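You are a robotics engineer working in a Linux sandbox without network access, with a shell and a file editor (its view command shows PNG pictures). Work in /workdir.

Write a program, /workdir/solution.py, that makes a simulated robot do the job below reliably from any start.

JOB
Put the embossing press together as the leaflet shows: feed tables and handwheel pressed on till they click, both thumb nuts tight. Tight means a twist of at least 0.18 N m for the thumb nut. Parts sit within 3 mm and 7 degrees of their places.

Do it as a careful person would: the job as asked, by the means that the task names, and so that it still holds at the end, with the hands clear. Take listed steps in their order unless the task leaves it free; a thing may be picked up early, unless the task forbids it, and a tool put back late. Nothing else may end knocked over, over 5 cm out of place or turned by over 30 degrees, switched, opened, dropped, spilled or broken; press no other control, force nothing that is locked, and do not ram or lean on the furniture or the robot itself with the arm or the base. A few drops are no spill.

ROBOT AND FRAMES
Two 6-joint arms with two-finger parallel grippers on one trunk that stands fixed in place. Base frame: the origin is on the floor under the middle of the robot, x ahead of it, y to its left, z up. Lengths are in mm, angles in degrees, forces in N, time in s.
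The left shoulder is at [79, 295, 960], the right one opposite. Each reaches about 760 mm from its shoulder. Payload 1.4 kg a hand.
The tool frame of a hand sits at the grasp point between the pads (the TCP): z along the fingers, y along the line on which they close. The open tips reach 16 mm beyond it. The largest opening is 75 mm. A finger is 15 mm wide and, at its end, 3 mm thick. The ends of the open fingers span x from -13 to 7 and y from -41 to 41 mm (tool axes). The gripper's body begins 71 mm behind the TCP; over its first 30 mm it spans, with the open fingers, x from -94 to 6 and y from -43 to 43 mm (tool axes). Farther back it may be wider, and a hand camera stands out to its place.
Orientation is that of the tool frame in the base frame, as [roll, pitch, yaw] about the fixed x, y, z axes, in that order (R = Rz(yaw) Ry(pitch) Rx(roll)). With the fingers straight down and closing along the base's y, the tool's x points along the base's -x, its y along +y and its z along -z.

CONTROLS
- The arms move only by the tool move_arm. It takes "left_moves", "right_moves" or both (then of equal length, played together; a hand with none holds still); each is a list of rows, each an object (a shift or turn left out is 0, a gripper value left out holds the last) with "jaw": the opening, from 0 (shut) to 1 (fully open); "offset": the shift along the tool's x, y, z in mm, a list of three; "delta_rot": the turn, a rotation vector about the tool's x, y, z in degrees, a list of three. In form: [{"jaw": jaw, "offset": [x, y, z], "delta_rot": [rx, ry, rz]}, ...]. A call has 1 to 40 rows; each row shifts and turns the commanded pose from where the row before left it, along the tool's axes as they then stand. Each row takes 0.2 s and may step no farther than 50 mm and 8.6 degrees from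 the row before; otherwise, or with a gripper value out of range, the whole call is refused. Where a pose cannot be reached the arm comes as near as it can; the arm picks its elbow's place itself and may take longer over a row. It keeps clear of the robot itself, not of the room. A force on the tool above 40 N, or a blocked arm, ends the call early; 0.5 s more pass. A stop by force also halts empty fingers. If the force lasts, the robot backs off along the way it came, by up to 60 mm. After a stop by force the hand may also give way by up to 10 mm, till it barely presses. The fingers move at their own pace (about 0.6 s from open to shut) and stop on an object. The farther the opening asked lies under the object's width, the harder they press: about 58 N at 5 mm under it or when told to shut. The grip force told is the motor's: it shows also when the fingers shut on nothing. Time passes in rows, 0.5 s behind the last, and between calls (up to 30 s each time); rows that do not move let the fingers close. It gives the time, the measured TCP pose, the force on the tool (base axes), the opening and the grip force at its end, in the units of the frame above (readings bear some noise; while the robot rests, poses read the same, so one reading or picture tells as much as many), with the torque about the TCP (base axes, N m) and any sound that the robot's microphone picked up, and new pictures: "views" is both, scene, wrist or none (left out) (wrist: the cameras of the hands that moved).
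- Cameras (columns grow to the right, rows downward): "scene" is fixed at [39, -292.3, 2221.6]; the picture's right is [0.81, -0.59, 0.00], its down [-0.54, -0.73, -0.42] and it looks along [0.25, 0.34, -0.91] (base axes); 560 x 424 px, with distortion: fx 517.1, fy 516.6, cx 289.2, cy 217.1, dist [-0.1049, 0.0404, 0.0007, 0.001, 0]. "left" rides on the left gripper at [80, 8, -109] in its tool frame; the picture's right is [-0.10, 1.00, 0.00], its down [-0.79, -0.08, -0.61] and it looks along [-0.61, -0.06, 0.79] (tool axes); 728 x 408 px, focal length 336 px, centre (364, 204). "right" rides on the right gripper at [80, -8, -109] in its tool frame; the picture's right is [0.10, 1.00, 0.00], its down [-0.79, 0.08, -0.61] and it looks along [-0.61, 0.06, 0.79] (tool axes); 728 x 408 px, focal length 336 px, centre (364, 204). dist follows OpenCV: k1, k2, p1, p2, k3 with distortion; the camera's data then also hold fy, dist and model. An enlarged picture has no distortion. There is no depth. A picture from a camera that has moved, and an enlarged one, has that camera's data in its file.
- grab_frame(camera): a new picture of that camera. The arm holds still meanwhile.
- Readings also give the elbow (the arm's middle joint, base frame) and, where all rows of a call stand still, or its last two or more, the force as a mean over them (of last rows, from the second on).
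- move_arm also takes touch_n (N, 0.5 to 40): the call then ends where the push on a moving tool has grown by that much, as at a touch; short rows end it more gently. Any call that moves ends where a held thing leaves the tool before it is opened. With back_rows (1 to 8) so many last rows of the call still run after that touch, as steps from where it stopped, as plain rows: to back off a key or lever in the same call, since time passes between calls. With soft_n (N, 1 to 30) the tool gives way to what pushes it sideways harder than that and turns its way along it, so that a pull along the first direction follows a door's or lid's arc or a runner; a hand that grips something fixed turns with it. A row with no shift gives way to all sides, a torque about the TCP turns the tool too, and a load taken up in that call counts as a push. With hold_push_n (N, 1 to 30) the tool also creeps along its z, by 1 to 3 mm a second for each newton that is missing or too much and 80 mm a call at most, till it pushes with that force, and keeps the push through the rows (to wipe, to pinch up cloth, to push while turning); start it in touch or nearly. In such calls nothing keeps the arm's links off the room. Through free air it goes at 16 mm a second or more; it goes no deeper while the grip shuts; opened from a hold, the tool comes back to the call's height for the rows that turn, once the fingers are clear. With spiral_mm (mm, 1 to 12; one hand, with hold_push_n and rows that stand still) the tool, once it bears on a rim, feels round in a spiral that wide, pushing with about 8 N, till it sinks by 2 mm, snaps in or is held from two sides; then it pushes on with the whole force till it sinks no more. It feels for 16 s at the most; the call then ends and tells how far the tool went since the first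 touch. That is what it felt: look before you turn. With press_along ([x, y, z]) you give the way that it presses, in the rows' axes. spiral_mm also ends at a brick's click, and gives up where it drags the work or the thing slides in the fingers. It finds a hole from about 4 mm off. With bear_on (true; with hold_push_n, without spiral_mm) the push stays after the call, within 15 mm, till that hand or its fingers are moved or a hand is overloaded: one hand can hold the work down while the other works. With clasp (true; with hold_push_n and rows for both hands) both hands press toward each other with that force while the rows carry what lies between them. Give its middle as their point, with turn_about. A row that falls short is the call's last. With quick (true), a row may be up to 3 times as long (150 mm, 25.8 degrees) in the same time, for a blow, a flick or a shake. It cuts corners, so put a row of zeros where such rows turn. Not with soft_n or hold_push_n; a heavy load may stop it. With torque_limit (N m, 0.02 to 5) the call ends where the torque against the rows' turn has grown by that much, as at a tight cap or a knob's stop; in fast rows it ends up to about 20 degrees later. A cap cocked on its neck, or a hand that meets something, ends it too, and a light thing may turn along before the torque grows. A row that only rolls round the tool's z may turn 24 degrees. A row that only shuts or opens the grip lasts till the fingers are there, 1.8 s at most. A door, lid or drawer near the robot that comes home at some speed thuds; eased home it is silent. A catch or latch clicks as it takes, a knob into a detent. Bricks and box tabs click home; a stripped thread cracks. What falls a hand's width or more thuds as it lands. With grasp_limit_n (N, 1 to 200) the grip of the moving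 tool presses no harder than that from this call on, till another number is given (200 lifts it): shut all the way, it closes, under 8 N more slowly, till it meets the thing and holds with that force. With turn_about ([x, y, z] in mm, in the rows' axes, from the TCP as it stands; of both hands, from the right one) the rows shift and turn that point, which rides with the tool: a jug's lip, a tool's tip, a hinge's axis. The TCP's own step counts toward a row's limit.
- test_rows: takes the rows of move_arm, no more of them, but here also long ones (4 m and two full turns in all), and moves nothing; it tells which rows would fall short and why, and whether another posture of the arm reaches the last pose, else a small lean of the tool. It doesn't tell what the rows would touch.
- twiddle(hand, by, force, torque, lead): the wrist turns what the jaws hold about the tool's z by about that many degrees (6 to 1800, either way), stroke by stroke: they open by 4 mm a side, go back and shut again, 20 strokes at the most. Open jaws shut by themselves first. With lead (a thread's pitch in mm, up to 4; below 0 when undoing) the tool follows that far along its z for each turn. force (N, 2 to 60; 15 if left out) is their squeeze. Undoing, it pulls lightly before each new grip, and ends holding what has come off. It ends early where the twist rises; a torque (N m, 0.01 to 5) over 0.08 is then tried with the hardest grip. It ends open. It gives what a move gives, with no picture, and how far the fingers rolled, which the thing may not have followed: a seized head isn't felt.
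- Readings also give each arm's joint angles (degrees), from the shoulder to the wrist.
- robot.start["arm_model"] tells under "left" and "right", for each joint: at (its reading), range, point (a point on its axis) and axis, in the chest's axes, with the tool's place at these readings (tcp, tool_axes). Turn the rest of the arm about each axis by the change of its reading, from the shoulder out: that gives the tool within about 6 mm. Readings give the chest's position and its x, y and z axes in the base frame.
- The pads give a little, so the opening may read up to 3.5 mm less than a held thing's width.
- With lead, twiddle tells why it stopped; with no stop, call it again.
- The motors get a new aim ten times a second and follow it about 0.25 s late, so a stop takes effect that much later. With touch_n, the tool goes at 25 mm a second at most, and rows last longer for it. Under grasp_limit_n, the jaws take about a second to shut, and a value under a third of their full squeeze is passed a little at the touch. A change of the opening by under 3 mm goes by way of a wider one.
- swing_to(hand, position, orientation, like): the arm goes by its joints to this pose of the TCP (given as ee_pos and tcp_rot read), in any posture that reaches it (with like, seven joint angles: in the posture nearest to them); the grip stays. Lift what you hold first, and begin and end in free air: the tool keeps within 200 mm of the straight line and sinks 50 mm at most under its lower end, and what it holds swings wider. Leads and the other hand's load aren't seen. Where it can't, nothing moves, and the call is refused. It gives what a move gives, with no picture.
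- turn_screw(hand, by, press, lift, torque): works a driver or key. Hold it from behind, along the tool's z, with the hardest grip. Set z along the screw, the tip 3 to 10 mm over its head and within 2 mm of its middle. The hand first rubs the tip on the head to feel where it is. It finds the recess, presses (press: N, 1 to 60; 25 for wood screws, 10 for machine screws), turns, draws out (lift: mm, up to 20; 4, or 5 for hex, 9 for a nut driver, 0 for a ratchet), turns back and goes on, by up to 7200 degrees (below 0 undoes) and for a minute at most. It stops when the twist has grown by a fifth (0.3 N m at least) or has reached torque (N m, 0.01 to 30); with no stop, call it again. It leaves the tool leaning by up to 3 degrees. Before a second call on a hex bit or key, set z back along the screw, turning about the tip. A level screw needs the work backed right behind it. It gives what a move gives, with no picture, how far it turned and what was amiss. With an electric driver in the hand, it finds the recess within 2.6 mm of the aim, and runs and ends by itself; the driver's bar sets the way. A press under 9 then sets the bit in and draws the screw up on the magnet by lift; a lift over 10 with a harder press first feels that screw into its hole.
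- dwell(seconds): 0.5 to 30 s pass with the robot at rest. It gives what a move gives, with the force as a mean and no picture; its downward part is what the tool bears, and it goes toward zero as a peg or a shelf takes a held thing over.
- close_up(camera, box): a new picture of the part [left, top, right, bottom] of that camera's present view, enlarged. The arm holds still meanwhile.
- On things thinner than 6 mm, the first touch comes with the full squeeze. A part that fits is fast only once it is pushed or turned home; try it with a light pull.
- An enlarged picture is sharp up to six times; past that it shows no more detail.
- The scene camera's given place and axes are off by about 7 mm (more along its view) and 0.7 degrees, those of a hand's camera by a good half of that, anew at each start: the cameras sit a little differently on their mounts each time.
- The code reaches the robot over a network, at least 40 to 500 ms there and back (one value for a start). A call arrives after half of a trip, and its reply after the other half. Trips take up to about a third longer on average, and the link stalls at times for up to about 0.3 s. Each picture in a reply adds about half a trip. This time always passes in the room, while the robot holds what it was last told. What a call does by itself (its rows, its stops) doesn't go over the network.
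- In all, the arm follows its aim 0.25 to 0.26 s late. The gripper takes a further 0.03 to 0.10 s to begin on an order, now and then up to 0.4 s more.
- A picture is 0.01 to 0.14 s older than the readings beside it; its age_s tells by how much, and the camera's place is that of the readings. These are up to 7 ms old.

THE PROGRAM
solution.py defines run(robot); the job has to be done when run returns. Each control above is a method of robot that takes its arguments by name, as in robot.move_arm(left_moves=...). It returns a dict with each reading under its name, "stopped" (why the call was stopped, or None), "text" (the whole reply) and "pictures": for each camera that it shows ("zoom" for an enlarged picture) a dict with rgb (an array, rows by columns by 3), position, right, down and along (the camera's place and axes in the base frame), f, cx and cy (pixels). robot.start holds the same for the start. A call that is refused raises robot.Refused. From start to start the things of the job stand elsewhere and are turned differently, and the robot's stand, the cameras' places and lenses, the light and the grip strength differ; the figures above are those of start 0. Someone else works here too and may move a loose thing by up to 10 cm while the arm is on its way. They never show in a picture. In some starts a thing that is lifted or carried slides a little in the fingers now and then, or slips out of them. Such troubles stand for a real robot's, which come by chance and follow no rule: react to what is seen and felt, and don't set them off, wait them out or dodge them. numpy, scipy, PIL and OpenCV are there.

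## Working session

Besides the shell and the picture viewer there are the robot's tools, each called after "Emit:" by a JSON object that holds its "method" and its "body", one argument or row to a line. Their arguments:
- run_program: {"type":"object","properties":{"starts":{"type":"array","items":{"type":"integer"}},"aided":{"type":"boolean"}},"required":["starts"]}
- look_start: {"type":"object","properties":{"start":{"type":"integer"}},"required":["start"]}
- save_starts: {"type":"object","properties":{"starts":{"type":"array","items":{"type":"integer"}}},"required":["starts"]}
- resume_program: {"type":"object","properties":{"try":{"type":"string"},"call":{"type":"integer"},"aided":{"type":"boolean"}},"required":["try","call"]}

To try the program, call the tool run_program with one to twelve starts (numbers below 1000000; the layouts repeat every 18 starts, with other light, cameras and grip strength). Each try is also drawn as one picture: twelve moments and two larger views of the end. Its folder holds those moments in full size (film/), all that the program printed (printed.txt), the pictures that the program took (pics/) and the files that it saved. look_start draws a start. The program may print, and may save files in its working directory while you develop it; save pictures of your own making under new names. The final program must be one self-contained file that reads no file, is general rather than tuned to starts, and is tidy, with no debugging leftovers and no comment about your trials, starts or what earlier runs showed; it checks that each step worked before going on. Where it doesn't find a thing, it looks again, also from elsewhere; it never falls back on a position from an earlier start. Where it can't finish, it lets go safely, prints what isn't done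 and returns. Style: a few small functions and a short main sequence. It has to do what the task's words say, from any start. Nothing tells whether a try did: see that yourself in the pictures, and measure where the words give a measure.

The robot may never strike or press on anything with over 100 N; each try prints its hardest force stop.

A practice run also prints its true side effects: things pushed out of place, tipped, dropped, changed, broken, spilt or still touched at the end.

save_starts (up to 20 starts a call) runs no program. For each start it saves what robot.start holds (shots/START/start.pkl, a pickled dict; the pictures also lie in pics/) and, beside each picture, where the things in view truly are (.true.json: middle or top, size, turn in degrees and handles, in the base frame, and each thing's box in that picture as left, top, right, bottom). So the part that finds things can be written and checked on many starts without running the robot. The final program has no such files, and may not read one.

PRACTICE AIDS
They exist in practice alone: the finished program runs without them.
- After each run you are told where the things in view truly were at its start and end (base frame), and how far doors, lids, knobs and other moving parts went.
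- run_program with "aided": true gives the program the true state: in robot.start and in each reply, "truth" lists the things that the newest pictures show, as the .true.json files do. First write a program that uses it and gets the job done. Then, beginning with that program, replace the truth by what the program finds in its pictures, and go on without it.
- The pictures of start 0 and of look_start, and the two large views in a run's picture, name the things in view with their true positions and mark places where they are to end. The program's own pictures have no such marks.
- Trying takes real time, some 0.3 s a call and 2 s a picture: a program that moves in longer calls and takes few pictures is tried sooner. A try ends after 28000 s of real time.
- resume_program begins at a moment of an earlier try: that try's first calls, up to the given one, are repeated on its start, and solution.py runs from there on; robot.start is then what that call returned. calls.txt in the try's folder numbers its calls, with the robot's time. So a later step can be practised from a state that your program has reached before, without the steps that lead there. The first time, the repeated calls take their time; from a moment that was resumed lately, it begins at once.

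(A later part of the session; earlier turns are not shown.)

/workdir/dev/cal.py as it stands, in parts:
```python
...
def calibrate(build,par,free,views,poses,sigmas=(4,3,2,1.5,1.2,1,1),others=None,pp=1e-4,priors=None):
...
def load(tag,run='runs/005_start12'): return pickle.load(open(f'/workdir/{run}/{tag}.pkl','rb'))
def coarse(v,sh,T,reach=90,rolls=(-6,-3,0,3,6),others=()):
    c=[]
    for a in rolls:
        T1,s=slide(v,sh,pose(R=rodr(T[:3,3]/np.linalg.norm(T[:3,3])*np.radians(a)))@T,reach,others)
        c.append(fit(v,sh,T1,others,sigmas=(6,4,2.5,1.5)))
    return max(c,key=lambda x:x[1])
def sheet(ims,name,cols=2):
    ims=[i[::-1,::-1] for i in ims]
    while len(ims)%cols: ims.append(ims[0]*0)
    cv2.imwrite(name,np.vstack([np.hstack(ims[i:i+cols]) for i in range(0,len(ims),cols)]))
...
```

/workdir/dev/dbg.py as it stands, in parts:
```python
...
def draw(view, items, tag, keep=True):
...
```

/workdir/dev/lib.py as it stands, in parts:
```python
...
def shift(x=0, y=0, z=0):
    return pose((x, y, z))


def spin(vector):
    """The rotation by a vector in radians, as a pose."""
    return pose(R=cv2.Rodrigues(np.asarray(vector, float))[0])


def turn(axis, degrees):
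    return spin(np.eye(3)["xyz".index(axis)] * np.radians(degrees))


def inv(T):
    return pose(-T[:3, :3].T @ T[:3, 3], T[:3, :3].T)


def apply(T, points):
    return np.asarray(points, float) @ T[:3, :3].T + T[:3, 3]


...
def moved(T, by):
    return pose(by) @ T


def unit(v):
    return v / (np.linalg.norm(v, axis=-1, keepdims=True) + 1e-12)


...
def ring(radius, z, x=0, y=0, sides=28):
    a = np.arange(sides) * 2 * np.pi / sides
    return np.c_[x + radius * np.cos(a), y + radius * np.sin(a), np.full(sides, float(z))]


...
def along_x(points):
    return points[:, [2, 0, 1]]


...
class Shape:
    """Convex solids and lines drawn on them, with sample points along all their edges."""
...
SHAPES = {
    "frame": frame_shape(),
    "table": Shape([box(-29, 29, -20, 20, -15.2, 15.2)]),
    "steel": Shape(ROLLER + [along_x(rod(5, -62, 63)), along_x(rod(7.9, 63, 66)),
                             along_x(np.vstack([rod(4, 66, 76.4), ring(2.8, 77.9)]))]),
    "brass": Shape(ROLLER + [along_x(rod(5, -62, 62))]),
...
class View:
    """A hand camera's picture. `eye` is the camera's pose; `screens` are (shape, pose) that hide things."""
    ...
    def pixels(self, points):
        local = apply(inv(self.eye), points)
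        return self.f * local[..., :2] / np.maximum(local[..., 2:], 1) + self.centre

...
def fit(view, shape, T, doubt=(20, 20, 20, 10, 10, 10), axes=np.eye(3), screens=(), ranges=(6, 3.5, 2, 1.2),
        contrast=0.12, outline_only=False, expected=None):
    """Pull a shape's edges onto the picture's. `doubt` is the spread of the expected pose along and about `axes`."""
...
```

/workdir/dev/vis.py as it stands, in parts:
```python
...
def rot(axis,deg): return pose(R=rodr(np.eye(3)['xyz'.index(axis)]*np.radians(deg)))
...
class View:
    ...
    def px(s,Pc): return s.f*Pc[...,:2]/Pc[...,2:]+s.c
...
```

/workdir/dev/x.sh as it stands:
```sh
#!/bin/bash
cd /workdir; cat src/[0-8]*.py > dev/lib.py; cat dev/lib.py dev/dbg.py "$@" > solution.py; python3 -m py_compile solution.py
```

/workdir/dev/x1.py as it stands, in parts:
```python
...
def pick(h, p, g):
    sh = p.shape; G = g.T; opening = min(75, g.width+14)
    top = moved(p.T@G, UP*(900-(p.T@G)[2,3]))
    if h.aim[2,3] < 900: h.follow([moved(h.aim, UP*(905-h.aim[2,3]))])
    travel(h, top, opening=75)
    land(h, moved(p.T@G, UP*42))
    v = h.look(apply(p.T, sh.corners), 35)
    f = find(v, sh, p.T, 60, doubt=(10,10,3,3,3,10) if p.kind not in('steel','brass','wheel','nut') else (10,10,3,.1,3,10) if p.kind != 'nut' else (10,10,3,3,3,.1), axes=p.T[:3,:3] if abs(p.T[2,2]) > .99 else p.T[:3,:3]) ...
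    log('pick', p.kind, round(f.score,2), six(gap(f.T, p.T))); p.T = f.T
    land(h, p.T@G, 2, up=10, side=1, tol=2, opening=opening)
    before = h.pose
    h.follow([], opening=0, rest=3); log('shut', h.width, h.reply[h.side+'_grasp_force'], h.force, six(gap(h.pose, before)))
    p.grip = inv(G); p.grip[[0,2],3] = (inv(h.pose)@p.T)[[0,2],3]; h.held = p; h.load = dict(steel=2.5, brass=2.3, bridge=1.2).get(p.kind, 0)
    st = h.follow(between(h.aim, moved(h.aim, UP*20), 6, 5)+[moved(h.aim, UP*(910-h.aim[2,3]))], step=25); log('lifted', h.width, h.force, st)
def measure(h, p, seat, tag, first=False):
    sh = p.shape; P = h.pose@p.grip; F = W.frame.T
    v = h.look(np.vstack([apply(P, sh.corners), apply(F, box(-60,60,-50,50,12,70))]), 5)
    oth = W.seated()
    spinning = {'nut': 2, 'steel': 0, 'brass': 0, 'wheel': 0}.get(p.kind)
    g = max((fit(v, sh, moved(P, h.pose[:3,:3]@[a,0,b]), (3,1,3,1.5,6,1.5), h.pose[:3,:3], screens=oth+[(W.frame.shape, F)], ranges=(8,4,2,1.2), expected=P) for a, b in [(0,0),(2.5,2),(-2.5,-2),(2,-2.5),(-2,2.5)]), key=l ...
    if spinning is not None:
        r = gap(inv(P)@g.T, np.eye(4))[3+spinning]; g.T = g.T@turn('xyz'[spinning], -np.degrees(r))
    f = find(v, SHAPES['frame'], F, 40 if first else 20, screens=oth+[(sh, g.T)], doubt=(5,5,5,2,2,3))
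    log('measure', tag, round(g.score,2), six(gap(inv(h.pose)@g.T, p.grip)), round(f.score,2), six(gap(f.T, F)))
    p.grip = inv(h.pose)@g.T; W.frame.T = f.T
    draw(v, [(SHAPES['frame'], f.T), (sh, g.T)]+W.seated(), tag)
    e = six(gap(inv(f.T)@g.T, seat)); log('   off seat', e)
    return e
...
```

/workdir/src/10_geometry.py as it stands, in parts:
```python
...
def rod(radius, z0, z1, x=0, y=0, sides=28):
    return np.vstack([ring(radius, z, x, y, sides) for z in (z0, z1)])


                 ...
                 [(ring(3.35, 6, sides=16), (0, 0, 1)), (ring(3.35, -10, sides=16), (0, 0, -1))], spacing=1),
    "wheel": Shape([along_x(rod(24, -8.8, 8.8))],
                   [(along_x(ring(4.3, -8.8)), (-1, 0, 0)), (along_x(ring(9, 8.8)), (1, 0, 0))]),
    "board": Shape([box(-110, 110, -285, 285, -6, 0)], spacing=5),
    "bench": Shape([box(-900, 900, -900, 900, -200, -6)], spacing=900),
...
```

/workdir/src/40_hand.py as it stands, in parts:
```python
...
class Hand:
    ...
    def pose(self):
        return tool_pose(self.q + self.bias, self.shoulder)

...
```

View /workdir/dev/a.png

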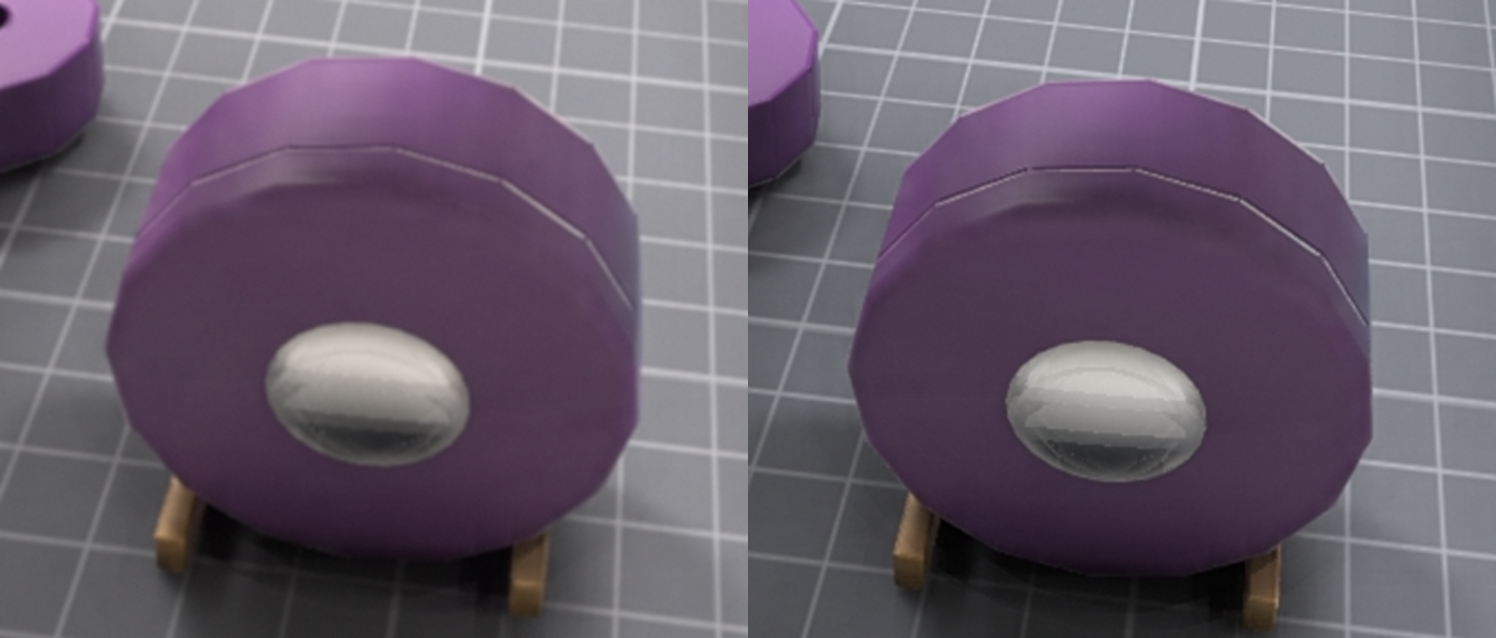

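```bash
cd /workdir && cat dev/vis.py | head -120; cat dev/cal2.py; ls runs/005_start12 runs/006_start12
```

```text
import numpy as np, cv2
from scipy.spatial import ConvexHull
def rodr(v): return cv2.Rodrigues(np.asarray(v,float))[0]
def pose(p=(0,0,0),R=None):
    T=np.eye(4); T[:3,3]=p
    if R is not None: T[:3,:3]=R
    return T
def rot(axis,deg): return pose(R=rodr(np.eye(3)['xyz'.index(axis)]*np.radians(deg)))
def inv(T): return pose(-T[:3,:3].T@T[:3,3],T[:3,:3].T)
def apply(T,P): return np.asarray(P,float)@T[:3,:3].T+T[:3,3]
def box(x0,x1,y0,y1,z0,z1): return np.array([(x,y,z) for x in(x0,x1) for y in(y0,y1) for z in(z0,z1)],float)
def ring(r,z,x=0,y=0,n=32):
    a=np.arange(n)*2*np.pi/n
    return np.c_[x+r*np.cos(a),y+r*np.sin(a),np.full(n,float(z))]
def rod(r,z0,z1,x=0,y=0,n=32): return np.vstack([ring(r,z0,x,y,n),ring(r,z1,x,y,n)])
def slab(x0,x1,yz): return np.array([(x,y,z) for x in(x0,x1) for y,z in yz],float)
def paired(S): return S+[v*[-1,-1,1] for v in S]
class Shape:
    def __init__(s,solids,marks=(),step=1.5):
        s.planes=[]; E=[]; off=0
        for V in solids:
            h=ConvexHull(V); eq=h.equations
            s.planes.append(np.unique(eq.round(5)+0.0,axis=0))
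            for f,tri in enumerate(h.simplices):
                for k,g in enumerate(h.neighbors[f]):
                    if g>f and eq[f,:3]@eq[g,:3]<0.9999:
                        i,j=np.delete(tri,k); E.append((off+i,off+j,eq[f,:3],eq[g,:3],False))
            off+=len(V)
        for V,n in marks:
            for i in range(len(V) if len(V)>2 else 1): E.append((off+i,off+(i+1)%len(V),np.array(n,float),np.array(n,float),True))
            off+=len(V)
        s.V=np.vstack(list(solids)+[m[0] for m in marks])
        rows=[]
        for i,j,a,b,m in E:
            n=max(1,round(np.linalg.norm(s.V[i]-s.V[j])/step))
            rows+=[(i,j,(k+.5)/n,*a,*b,m) for k in range(n)]
        r=np.array(rows); I,J,t=r[:,0].astype(int),r[:,1].astype(int),r[:,2:3]; A,B,mark=r[:,3:6],r[:,6:9],r[:,9]>0
        P=s.V[I]*(1-t)+s.V[J]*t; D=s.V[J]-s.V[I]; D/=np.linalg.norm(D,axis=1)[:,None]
        c=(A*B).sum(1)[:,None]
        ta=(B-c*A); tb=(A-c*B); ta/=np.linalg.norm(ta,axis=1)[:,None]+1e-9; tb/=np.linalg.norm(tb,axis=1)[:,None]+1e-9
        overA=s.depth(P+.05*A-.15*ta)>0; overB=s.depth(P+.05*B-.15*tb)>0; out=s.depth(P+.1*(A+B))>0
        keep=mark|~(overA|overB|out)|((overA!=overB)&out)
        s.I,s.J,s.t,s.P,s.D,s.A,s.B=I[keep],J[keep],t[keep],P[keep],D[keep],A[keep],B[keep]
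        s.smooth=((c[:,0]>.86)&~mark)[keep]
    def depth(s,P):
        return np.max([-(P@q[:,:3].T+q[:,3]).max(1) for q in s.planes],axis=0)
    def hides(s,C,P,grow=-.12):
        hid=np.zeros(len(P),bool)
        for q in s.planes:
            a=q[:,:3]@C+q[:,3]-grow; b=(P-C)@q[:,:3].T+1e-12; t=-a/b
            hid|=np.where(b<0,t,0).max(1)<np.where(b>0,t,1).min(1).clip(max=1)
        return hid
    def seen(s,C):
        fa,fb=((C-s.P)*s.A).sum(1)>0,((C-s.P)*s.B).sum(1)>0
        k=np.flatnonzero(np.where(s.smooth,fa!=fb,fa|fb))
        return k[~s.hides(C,s.P[k])]
class View:
    def __init__(s,pic,T=None):
        s.rgb=pic['rgb']; s.f=pic['f']; s.c=np.array([pic['cx'],pic['cy']])-.5
        R=np.c_[pic['right'],pic['down'],pic['along']]; u,_,vt=np.linalg.svd(R)
        s.T=pose(pic['position'],u@vt) if T is None else T
        s.img=np.log(cv2.GaussianBlur(s.rgb.astype(np.float32),(0,0),.7)+25)
    def px(s,Pc): return s.f*Pc[...,:2]/Pc[...,2:]+s.c
    def project(s,shape,T,k):
        Pc=apply(T,shape.P[k]); u=s.px(Pc); d=s.px(Pc+shape.D[k]@T[:3,:3].T*.1)-u
        d/=np.linalg.norm(d,axis=1)[:,None]+1e-9
        return Pc,u,np.c_[-d[:,1],d[:,0]]
    def visible(s,shape,T,others=()):
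        k=shape.seen(inv(T)[:3,3]); Pc=apply(T,shape.P[k]); u=s.px(Pc)
        ok=(Pc[:,2]>20)&(u>3).all(1)&(u<np.array(s.rgb.shape[1::-1])-4).all(1)
        for sh,To,grow in others:
            Ti=inv(To); ok&=~sh.hides(Ti[:3,3],apply(Ti,Pc),grow)
        return k[ok]
    def steps(s,u,n,reach):
        r=np.arange(-reach-2,reach+3); t=np.c_[n[:,1],-n[:,0]]
        prof=0
        for o in(-1.5,0,1.5):
            g=((u+o*t)[:,None]+r[None,:,None]*n[:,None]).astype(np.float32)
            prof=prof+cv2.remap(s.img,g[...,0],g[...,1],cv2.INTER_LINEAR,borderMode=cv2.BORDER_REPLICATE)/3
        g=np.linalg.norm(prof[:,2:]-prof[:,:-2],axis=2)
        a,b,c=g[:,:-2],g[:,1:-1],g[:,2:]
        peak=(b>a)&(b>=c)
        return r[2:-2]+np.where(peak,.5*(a-c)/np.minimum(a-2*b+c,-1e-9),0), np.where(peak,b,0)
def pick(at,strength,now,sigma):
    w=strength**2/(strength**2+.12**2)*np.exp(-.5*((at-now[:,None])/sigma)**2)
    j=w.argmax(1); i=np.arange(len(j))
    return at[i,j]-now,w[i,j]
def jac(f,Pc,n,centre):
    g=np.c_[n,-(n*Pc[:,:2]).sum(1)/Pc[:,2]]*f/Pc[:,2:]
    return np.c_[g,np.cross(Pc-centre,g)]
def nudge(T,d):
    return pose(T[:3,3]+d[:3],rodr(d[3:])@T[:3,:3])
def fit(v,shape,T,others=(),sigmas=(8,4,2,1.2),prior=(30,.2)):
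    T0=T
    W=np.diag([1/prior[0]**2]*3+[1/prior[1]**2]*3)*20
    for sg in sigmas:
        k=v.visible(shape,T,others)
        if len(k)<10: return T,0
        _,u0,n=v.project(shape,T,k); at,st=v.steps(u0,n,int(2.5*sg)+1)
        for it in range(6):
            Pc=apply(T,shape.P[k]); r,w=pick(at,st,((v.px(Pc)-u0)*n).sum(1),sg)
            J=jac(v.f,Pc,n,T[:3,3]); w2=w/sg**2
            e=np.r_[T0[:3,3]-T[:3,3],cv2.Rodrigues(T0[:3,:3]@T[:3,:3].T)[0].ravel()]
            T=nudge(T,np.linalg.solve(J.T@(J*w2[:,None])+W,J.T@(w2*r)+W@e))
    return T,w.mean()
def slide(v,shape,T,reach,others=(),bins=8):
    """best image shift of the projected edges"""
    if not hasattr(v,'maps'):
        gx,gy=cv2.Sobel(v.img,-1,1,0)/4,cv2.Sobel(v.img,-1,0,1)/4; v.maps=[]
        for b in range(bins):
            a=b*np.pi/bins
            along=np.linalg.norm(gx*np.cos(a)+gy*np.sin(a),axis=2); across=np.linalg.norm(gy*np.cos(a)-gx*np.sin(a),axis=2)
            m=np.maximum(along-1.5*across,0); m=m*m/(m*m+.15**2)
            v.maps.append(np.pad(cv2.GaussianBlur(cv2.dilate(m.astype(np.float32),np.ones((3,3))),(0,0),1.5),200))
    k=v.visible(shape,T,others); k=k[::max(1,len(k)//400)]
    _,u,n=v.project(shape,T,k); b=np.round(np.arctan2(n[:,1],n[:,0])/np.pi*bins).astype(int)%bins
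    S=np.zeros((2*reach+1,)*2,np.float32)
    for (x,y),i in zip(u.round().astype(int)+200,b): S+=v.maps[i][y-reach:y+reach+1,x-reach:x+reach+1]
    y,x=np.unravel_index(S.argmax(),S.shape)
    a=T[:3,3]/np.linalg.norm(T[:3,3]); c=np.r_[(v.px(T[:3,3])+[x-reach,y-reach]-v.c)/v.f,1]; c/=np.linalg.norm(c)
from cal import *
def X(V): return V[:,[2,0,1]]
def roller(p):
    g=type('G',(),p)
    S=[X(rod(g.r,-g.b,g.b)),X(rod(g.rs,-g.s,g.s)),X(rod(g.rj,-g.j,g.j))]
    if 'c' in p: S=S[:2]+[X(rod(g.rj,-g.j,g.c)),X(rod(g.rc,g.c,g.c2)),X(np.vstack([rod(g.rt,g.c2,g.t-1.5),ring(g.rt-1.2,g.t)]))]
    return S,[]
def block(p):
    g=type('G',(),p)
    return [box(-g.wx,g.wx,-g.wy,g.wy,-g.wz,g.wz)]+paired([box(g.wx,g.fx,-g.fy,g.fy,g.f0,g.f1)]),[]
def table(p):
    g=type('G',(),p)
    return [box(-g.x,g.x,-g.y,g.y,-g.z,g.z)],[]
def nut(p):
    g=type('G',(),p)
    return [rod(g.r,-g.h,g.h,n=14)],[(ring(g.b,g.h,n=16),(0,0,1))]
def wheel(p):
    g=type('G',(),p)
    return [X(rod(g.r,-g.h,g.h))],[(X(ring(g.b,-g.h,n=16)),(-1,0,0)),(X(ring(g.c,g.h,n=16)),(1,0,0))]
def bridge(p):
    g=type('G',(),p)
    return [box(-g.x,g.x,-g.y,g.y,0,g.z)]+paired([box(g.l0,g.l1,-g.ly,g.ly,-g.lz,0)]),[(ring(g.b,g.z,s*g.hx,s*g.hy,16),(0,0,1)) for s in(1,-1)]
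jobs=dict(
 steel=(roller,dict(r=14,b=36,rs=8,s=43,rj=5,j=62,c=63,c2=66,rc=8,rt=4,t=78),'j',['steel0','steel1','steel2'],pose([351,190,780])@rot('z',-90)),
 brass=(roller,dict(r=14,b=36,rs=8,s=43,rj=5,j=62),'j',['brass0','brass1','steel0'],pose([416,190,780])@rot('z',-90)),
 block=(block,dict(wx=7,wy=5,wz=9.5,fx=10.5,fy=10,f0=-6,f1=7),'fy',['block0','block1','block2','block3'],pose([398,-98,775.5])@rot('z',-174)),
 table=(table,dict(x=29,y=20,z=15.5),'x',['table0','table1'],pose([262,38,781.5])@rot('z',121)),
 nut=(nut,dict(r=14,h=8,b=3.3),'r',['nut0','nut1'],pose([286,-198,774])@rot('z',142)),
 wheel=(wheel,dict(r=24,h=9,b=4.2,c=9),'r',['wheel0','wheel1','wheel2'],pose([341,-245,790])@rot('z',-90)),
 bridge=(bridge,dict(x=64,y=22,z=8,l0=45,l1=55,ly=4.5,lz=12,b=3.6,hx=50,hy=13.5),'x',['bridge0','bridge1','bridge2'],pose([420,-195,780])@rot('z',-90)))
if __name__=='__main__':
  ims=[]
  for name in sys.argv[1:] or jobs:
    b,par,fixed,tags,W=jobs[name]
    L=[load(t) for t in tags]; views=[View(l['z']) for l in L]; sh=Shape(*b(par),step=1)
    poses=[coarse(v,sh,inv(pose(v.T[:3,3]+([3,1,-3] if l['hand']=='left' else [-4,0,-9]),rot('x',3.5 if l['hand']=='left' else 2)[:3,:3]@v.T[:3,:3]))@W,60,(-2,0,2))[0] for v,l in zip(views,L)]
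    print(name); sh=calibrate(b,par,[n for n in par if n!=fixed],views,poses,sigmas=(5,4,4,3,3,2,2,1.5,1.2,1,1),pp=1e-3)
    for v,T in zip(views,poses):
        print('  dist',np.linalg.norm(T[:3,3]).round(1))
        u=v.px(T[:3,3]).astype(int); h=(200,130) if name not in('steel','brass','bridge') else (280,180)
        im=np.pad(draw(v,[(sh,T)]),((300,300),(300,300),(0,0)))[u[1]+300-h[1]:u[1]+300+h[1],u[0]+300-h[0]:u[0]+300+h[0]]
        ims.append(cv2.resize(im,(400,260),interpolation=cv2.INTER_AREA))
  sheet(ims,'dev/a.png',4)
runs/005_start12:
block0.pkl
block1.pkl
block2.pkl
block3.pkl
brass0.pkl
brass1.pkl
bridge0.pkl
bridge1.pkl
bridge2.pkl
calls.txt
film
film.png
frame0.pkl
frame1.pkl
frame2.pkl
frame3.pkl
frame4.pkl
frame5.pkl
frameR0.pkl
frameR1.pkl
frameR2.pkl
nut0.pkl
nut1.pkl
pics
printed.txt
solution.py
steel0.pkl
steel1.pkl
steel2.pkl
table0.pkl
table1.pkl
v
wheel0.pkl
wheel1.pkl
wheel2.pkl

runs/006_start12:
calls.txt
film
film.png
grip0.pkl
grip1.pkl
grip2.pkl
grip3.pkl
grip4.pkl
grip5.pkl
grip6.pkl
jaw_left_0.5.pkl
jaw_left_0.pkl
jaw_left_1.pkl
jaw_right_0.5.pkl
jaw_right_0.pkl
jaw_right_1.pkl
pics
printed.txt
rim0.pkl
rim1.pkl
solution.py
up0.pkl
v
```

```bash
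cd /workdir/dev && cat > cal5.py <<'E'
from cal import *
def X(V): return V[:,[2,0,1]]
def r16(r,z):
    a=(np.arange(16)+.5)*2*np.pi/16
    return np.c_[r*np.cos(a),r*np.sin(a),np.full(16,float(z))]
def wheel(p):
    g=type('G',(),p)
    return [X(np.vstack([r16(g.r,g.x0),r16(g.r,g.x1),r16(g.r2,g.x2)]))],[(X(ring(g.b,g.x0,n=16)),(-1,0,0)),(X(ring(g.c,g.xc,n=24)),(1,0,0))]
par=dict(r=24,x0=-9,x1=4,r2=22.5,x2=8,b=4.3,c=8.5,xc=8.3)
W=pose([341,-245,790])@rot('z',-90)
sh=Shape(*wheel(par),step=1); views=[];poses=[]
for t in ['wheel0','wheel1','wheel2']:
    l=load(t); v=View(l['z']); views.append(v)
    poses.append(coarse(v,sh,inv(pose(v.T[:3,3]+[-4,0,-9],rot('x',2)[:3,:3]@v.T[:3,:3]))@W,60,(-2,0,2))[0])
for f in ['012_start102/o007_pick_wheel','012_start138/o007_pick_wheel','012_start102/o010_wheelc']:
    d=pickle.load(open(f'../runs/{f}.pkl','rb')); v=View(dict(rgb=d['rgb'],f=d['f'],cx=d['cx'],cy=d['cy'],right=[1,0,0],down=[0,1,0],along=[0,0,1]),d['eye']); views.append(v)
    T=d['items'][0 if 'pick' in f else 1]; T=inv(v.T)@T
    poses.append(max((coarse(v,sh,pose(T[:3,3]*s,T[:3,:3])@rot('x',a),20,(0,)) for s in (1,1.03) for a in (0,7,-7)),key=lambda x:x[1])[0])
sh=calibrate(wheel,par,[n for n in par if n not in('r','x0')],views,poses,sigmas=(5,4,4,3,3,2,2,1.5,1.2,1,1),pp=1e-3)
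ims=[]
for v,T in zip(views,poses):
    print((v.T@T)[:3,3], (v.T@T)[:3,0])
    u=v.px(T[:3,3]).astype(int); h=(200,150)
    im=np.pad(draw(v,[(sh,T)]),((300,300),(300,300),(0,0)))[u[1]+300-h[1]:u[1]+300+h[1],u[0]+300-h[0]:u[0]+300+h[0]]
    ims.append(cv2.resize(im,(520,390)))
sheet(ims,'a.png',3)
E
python3 cal5.py
```

```text
{'r': 24.0, 'x0': -9.0, 'x1': 6.05, 'r2': 23.64, 'x2': 8.24, 'b': 4.29, 'c': 9.08, 'xc': 9.01} [0.63 0.69 0.76 0.61 0.68 0.58]
[ 340.52 -250.09  792.52] [ 0.   -1.    0.01]
[ 336.41 -247.29  789.79] [-0.03 -1.    0.04]
[ 343.64 -251.94  795.54] [-0.02 -1.    0.04]
[ 337.27 -239.9   784.44] [-0.   -1.    0.02]
[ 336.93 -241.67  784.07] [-0.   -1.    0.02]
[386.27 -75.05 800.9 ] [-0.06 -0.99 -0.1 ]
```

View /workdir/dev/a.png

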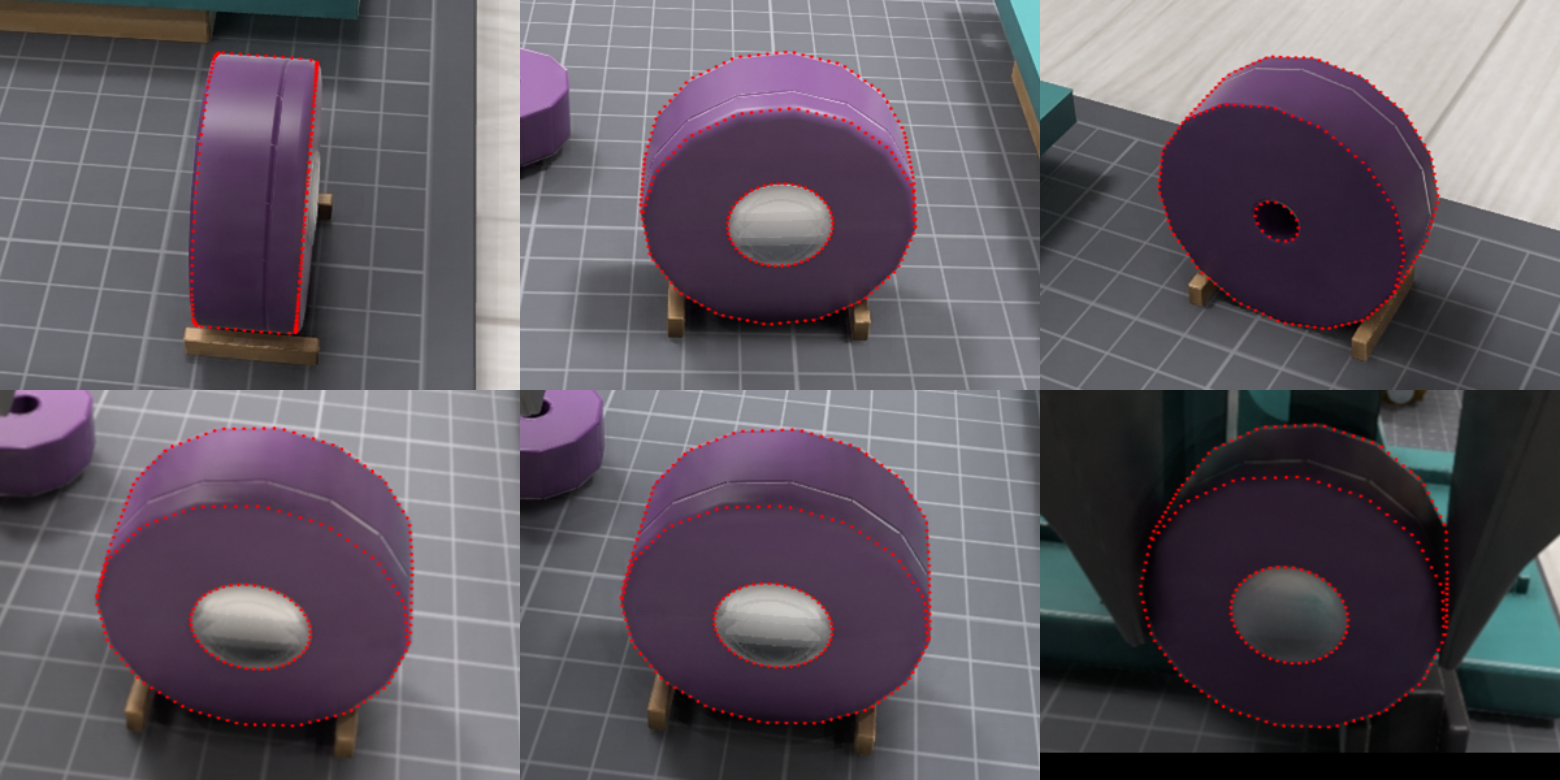

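```bash
cd /workdir/dev && cat > cal6.py <<'E'
import sys,pickle; sys.path.insert(0,'/workdir/dev')
from lib import *
np.set_printoptions(precision=2,suppress=True,linewidth=160)
def ridge_fit(view, T, centre, rad=70):
    # grid lines of the board, T = board pose guess
    g=cv2.GaussianBlur(view.rgb.astype(np.float32).mean(2),(0,0),1.0); bg=cv2.medianBlur(view.rgb,15).astype(np.float32)
    r=np.clip((g-bg.mean(2))/(bg.mean(2)+10),0,.5); r[np.ptp(bg,axis=2)>18]=0
    c=np.round(apply(inv(T),centre)/10)*10
    a=np.arange(-rad,rad+1,10); b=np.arange(-rad,rad+1,2.5)
    P=np.array([(c[0]+x,c[1]+y,0) for x in a for y in b]+[(c[0]+y,c[1]+x,0) for x in a for y in b])
    from scipy.optimize import minimize
    from scipy.ndimage import map_coordinates
    best=None
    C=apply(T,[c[0],c[1],0])
    def U(x): return pose(C)@pose(x[:3])@spin(np.radians(x[3:]))@pose(-C)@T
    def cost(x,im):
        u=view.pixels(apply(U(x),P)); return -map_coordinates(im,u.T[::-1],order=1).mean()
    ims=[cv2.GaussianBlur(r,(0,0),s) for s in (3,1.5,.7)]
    st=sorted(((cost(np.array([x,y,z,0,0,0.]),ims[0]),x,y,z) for x in np.arange(-5,5,1.5) for y in np.arange(-5,5,1.5) for z in np.arange(-12,13,2.)))[:6]
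    for _,x,y,z in st:
        x=np.array([x,y,z,0,0,0.])
        for im in ims: o=minimize(cost,x,args=(im,),method='Powell',options=dict(xtol=1e-2,ftol=1e-5)); x=o.x
        if best is None or o.fun<best[0]: best=(o.fun,x)
    return best[0],best[1],U(best[1])
def r16(r,z): return apply(turn('z',11.25),ring(r,z,sides=16))
WH=Shape([along_x(np.vstack([r16(24,-8.6),r16(24,6.6),r16(23.6,8.6)]))],[(along_x(ring(4.3,-8.6)),(-1,0,0)),(along_x(ring(9.05,9.3)),(1,0,0))])
import glob
for f in sorted(glob.glob('../runs/012_*/o*pick*.pkl')):
    d=pickle.load(open(f,'rb')); v=View(d,d['eye']); kind=f.split('_')[-1][:-4]; T=d['items'][0]
    sh=WH if kind=='wheel' else SHAPES[kind]
    g=max((fit(v,sh,moved(T,unit(T[:3,3]-v.eye[:3,3])*k),(20,20,20,2,2,5)) for k in (-4,0,4,8)),key=lambda f:f.score)
    s,x,B=ridge_fit(v,shift(345,5,766),T[:3,3])
    print(f[8:],round(s,3),x,'| part',round(g.score,2),g.T[:3,3],'height over grid',apply(inv(B),g.T[:3,3])[2].round(2),'dist',np.linalg.norm(g.T[:3,3]-v.eye[:3,3]).round(0))
E
python3 cal6.py
```

```text
012_start102/o001_pick_steel.pkl -0.064 [-0.49  2.14 -0.36  0.6  -0.06 -0.12] | part 0.65 [350.24 192.65 780.71] height over grid 15.12 dist 176.0
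012_start102/o007_pick_wheel.pkl -0.063 [-4.17  3.83 -4.29 -0.36  1.51 -0.03] | part 0.51 [ 337.25 -239.59  784.47] height over grid 22.93 dist 166.0
012_start12/o001_pick_table.pkl -0.047 [-1.57 -4.57  0.03 -0.2  -0.   -0.1 ] | part 0.75 [261.27  31.88 779.43] height over grid 13.41 dist 223.0
012_start12/o007_pick_table.pkl -0.052 [-0.63 -7.    6.13  0.6   0.61  0.1 ] | part 0.65 [221.93 217.16 782.97] height over grid 10.71 dist 195.0
012_start120/o001_pick_bridge.pkl -0.037 [-2.43  3.61 -3.44 -0.3   1.85 -0.13] | part 0.85 [ 418.06 -191.7   778.27] height over grid 15.87 dist 193.0
012_start120/o007_pick_nut.pkl -0.069 [-1.04  0.18 -2.57 -0.42  0.61 -0.12] | part 0.64 [ 285.62 -197.49  772.7 ] height over grid 9.27 dist 184.0
012_start138/o001_pick_steel.pkl -0.078 [-0.89  1.19 -0.7   0.04  0.04 -0.15] | part 0.69 [349.79 191.64 780.21] height over grid 14.92 dist 180.0
012_start138/o007_pick_wheel.pkl -0.08 [-4.57  1.88 -4.8  -0.84  1.52 -0.06] | part 0.55 [ 336.9  -241.13  783.8 ] height over grid 22.65 dist 176.0
012_start30/o001_pick_table.pkl -0.051 [-1.94 -3.53  1.    0.01 -0.01  0.04] | part 0.73 [260.99  32.27 779.59] height over grid 12.59 dist 231.0
012_start30/o006_pick_table.pkl -0.053 [ 0.56 -0.99  5.15 -0.02 -0.15  0.05] | part 0.78 [222.26 214.99 783.32] height over grid 12.18 dist 172.0
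012_start66/o001_pick_steel.pkl -0.087 [-0.27  1.4  -0.07  0.26 -0.36 -0.12] | part 0.73 [350.37 191.7  780.57] height over grid 14.68 dist 180.0
012_start66/o007_pick_block.pkl -0.041 [-0.39  0.4  -3.19 -1.14  0.19 -0.32] | part 0.56 [ 398.63 -101.55  763.87] height over grid 0.93 dist 190.0
012_start66/o012_pick_brass.pkl -0.067 [-0.56  2.24 -1.89  0.18 -0.31 -0.22] | part 0.8 [415.24 192.71 779.02] height over grid 14.92 dist 174.0
012_start84/o001_pick_bridge.pkl -0.044 [-2.99  2.83 -3.42 -0.53  1.96 -0.09] | part 0.88 [ 417.36 -192.21  777.83] height over grid 15.43 dist 177.0
012_start84/o006_pick_nut.pkl -0.074 [-1.7  -0.51 -2.77 -0.62  0.57 -0.1 ] | part 0.63 [ 285.05 -198.04  772.25] height over grid 9.01 dist 175.0
```

```bash
cd /workdir && python3 - <<'E'
p='src/10_geometry.py'; s=open(p).read()
old=s[s.index('    "wheel": Shape('):s.index('    "board": Shape(')]
new='''    "wheel": Shape([along_x(apply(turn("z", 11.25), np.vstack([rod(23.85, -8.6, 6.6, sides=16), ring(23.5, 8.6, sides=16)])))],
                   [(along_x(ring(4.3, -8.6)), (-1, 0, 0)), (along_x(ring(9, 9.3)), (1, 0, 0))]),
'''
open(p,'w').write(s.replace(old,new))
p='dev/x1.py'; s=open(p).read()
s=s.replace("doubt=(10,10,3,3,3,10) if p.kind not in('steel','brass','wheel','nut') else (10,10,3,.1,3,10) if p.kind != 'nut' else (10,10,3,3,3,.1)","doubt=(10,10,6,3,3,10) if p.kind not in('steel','brass','nut') else (10,10,6,.1,3,10) if p.kind != 'nut' else (10,10,6,3,3,.1)")
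s=s.replace("'brass': 0, 'wheel': 0}","'brass': 0}")
open(p,'w').write(s)
E
dev/x.sh dev/x1.py dev/e2.py
```

```text
(no output)
```

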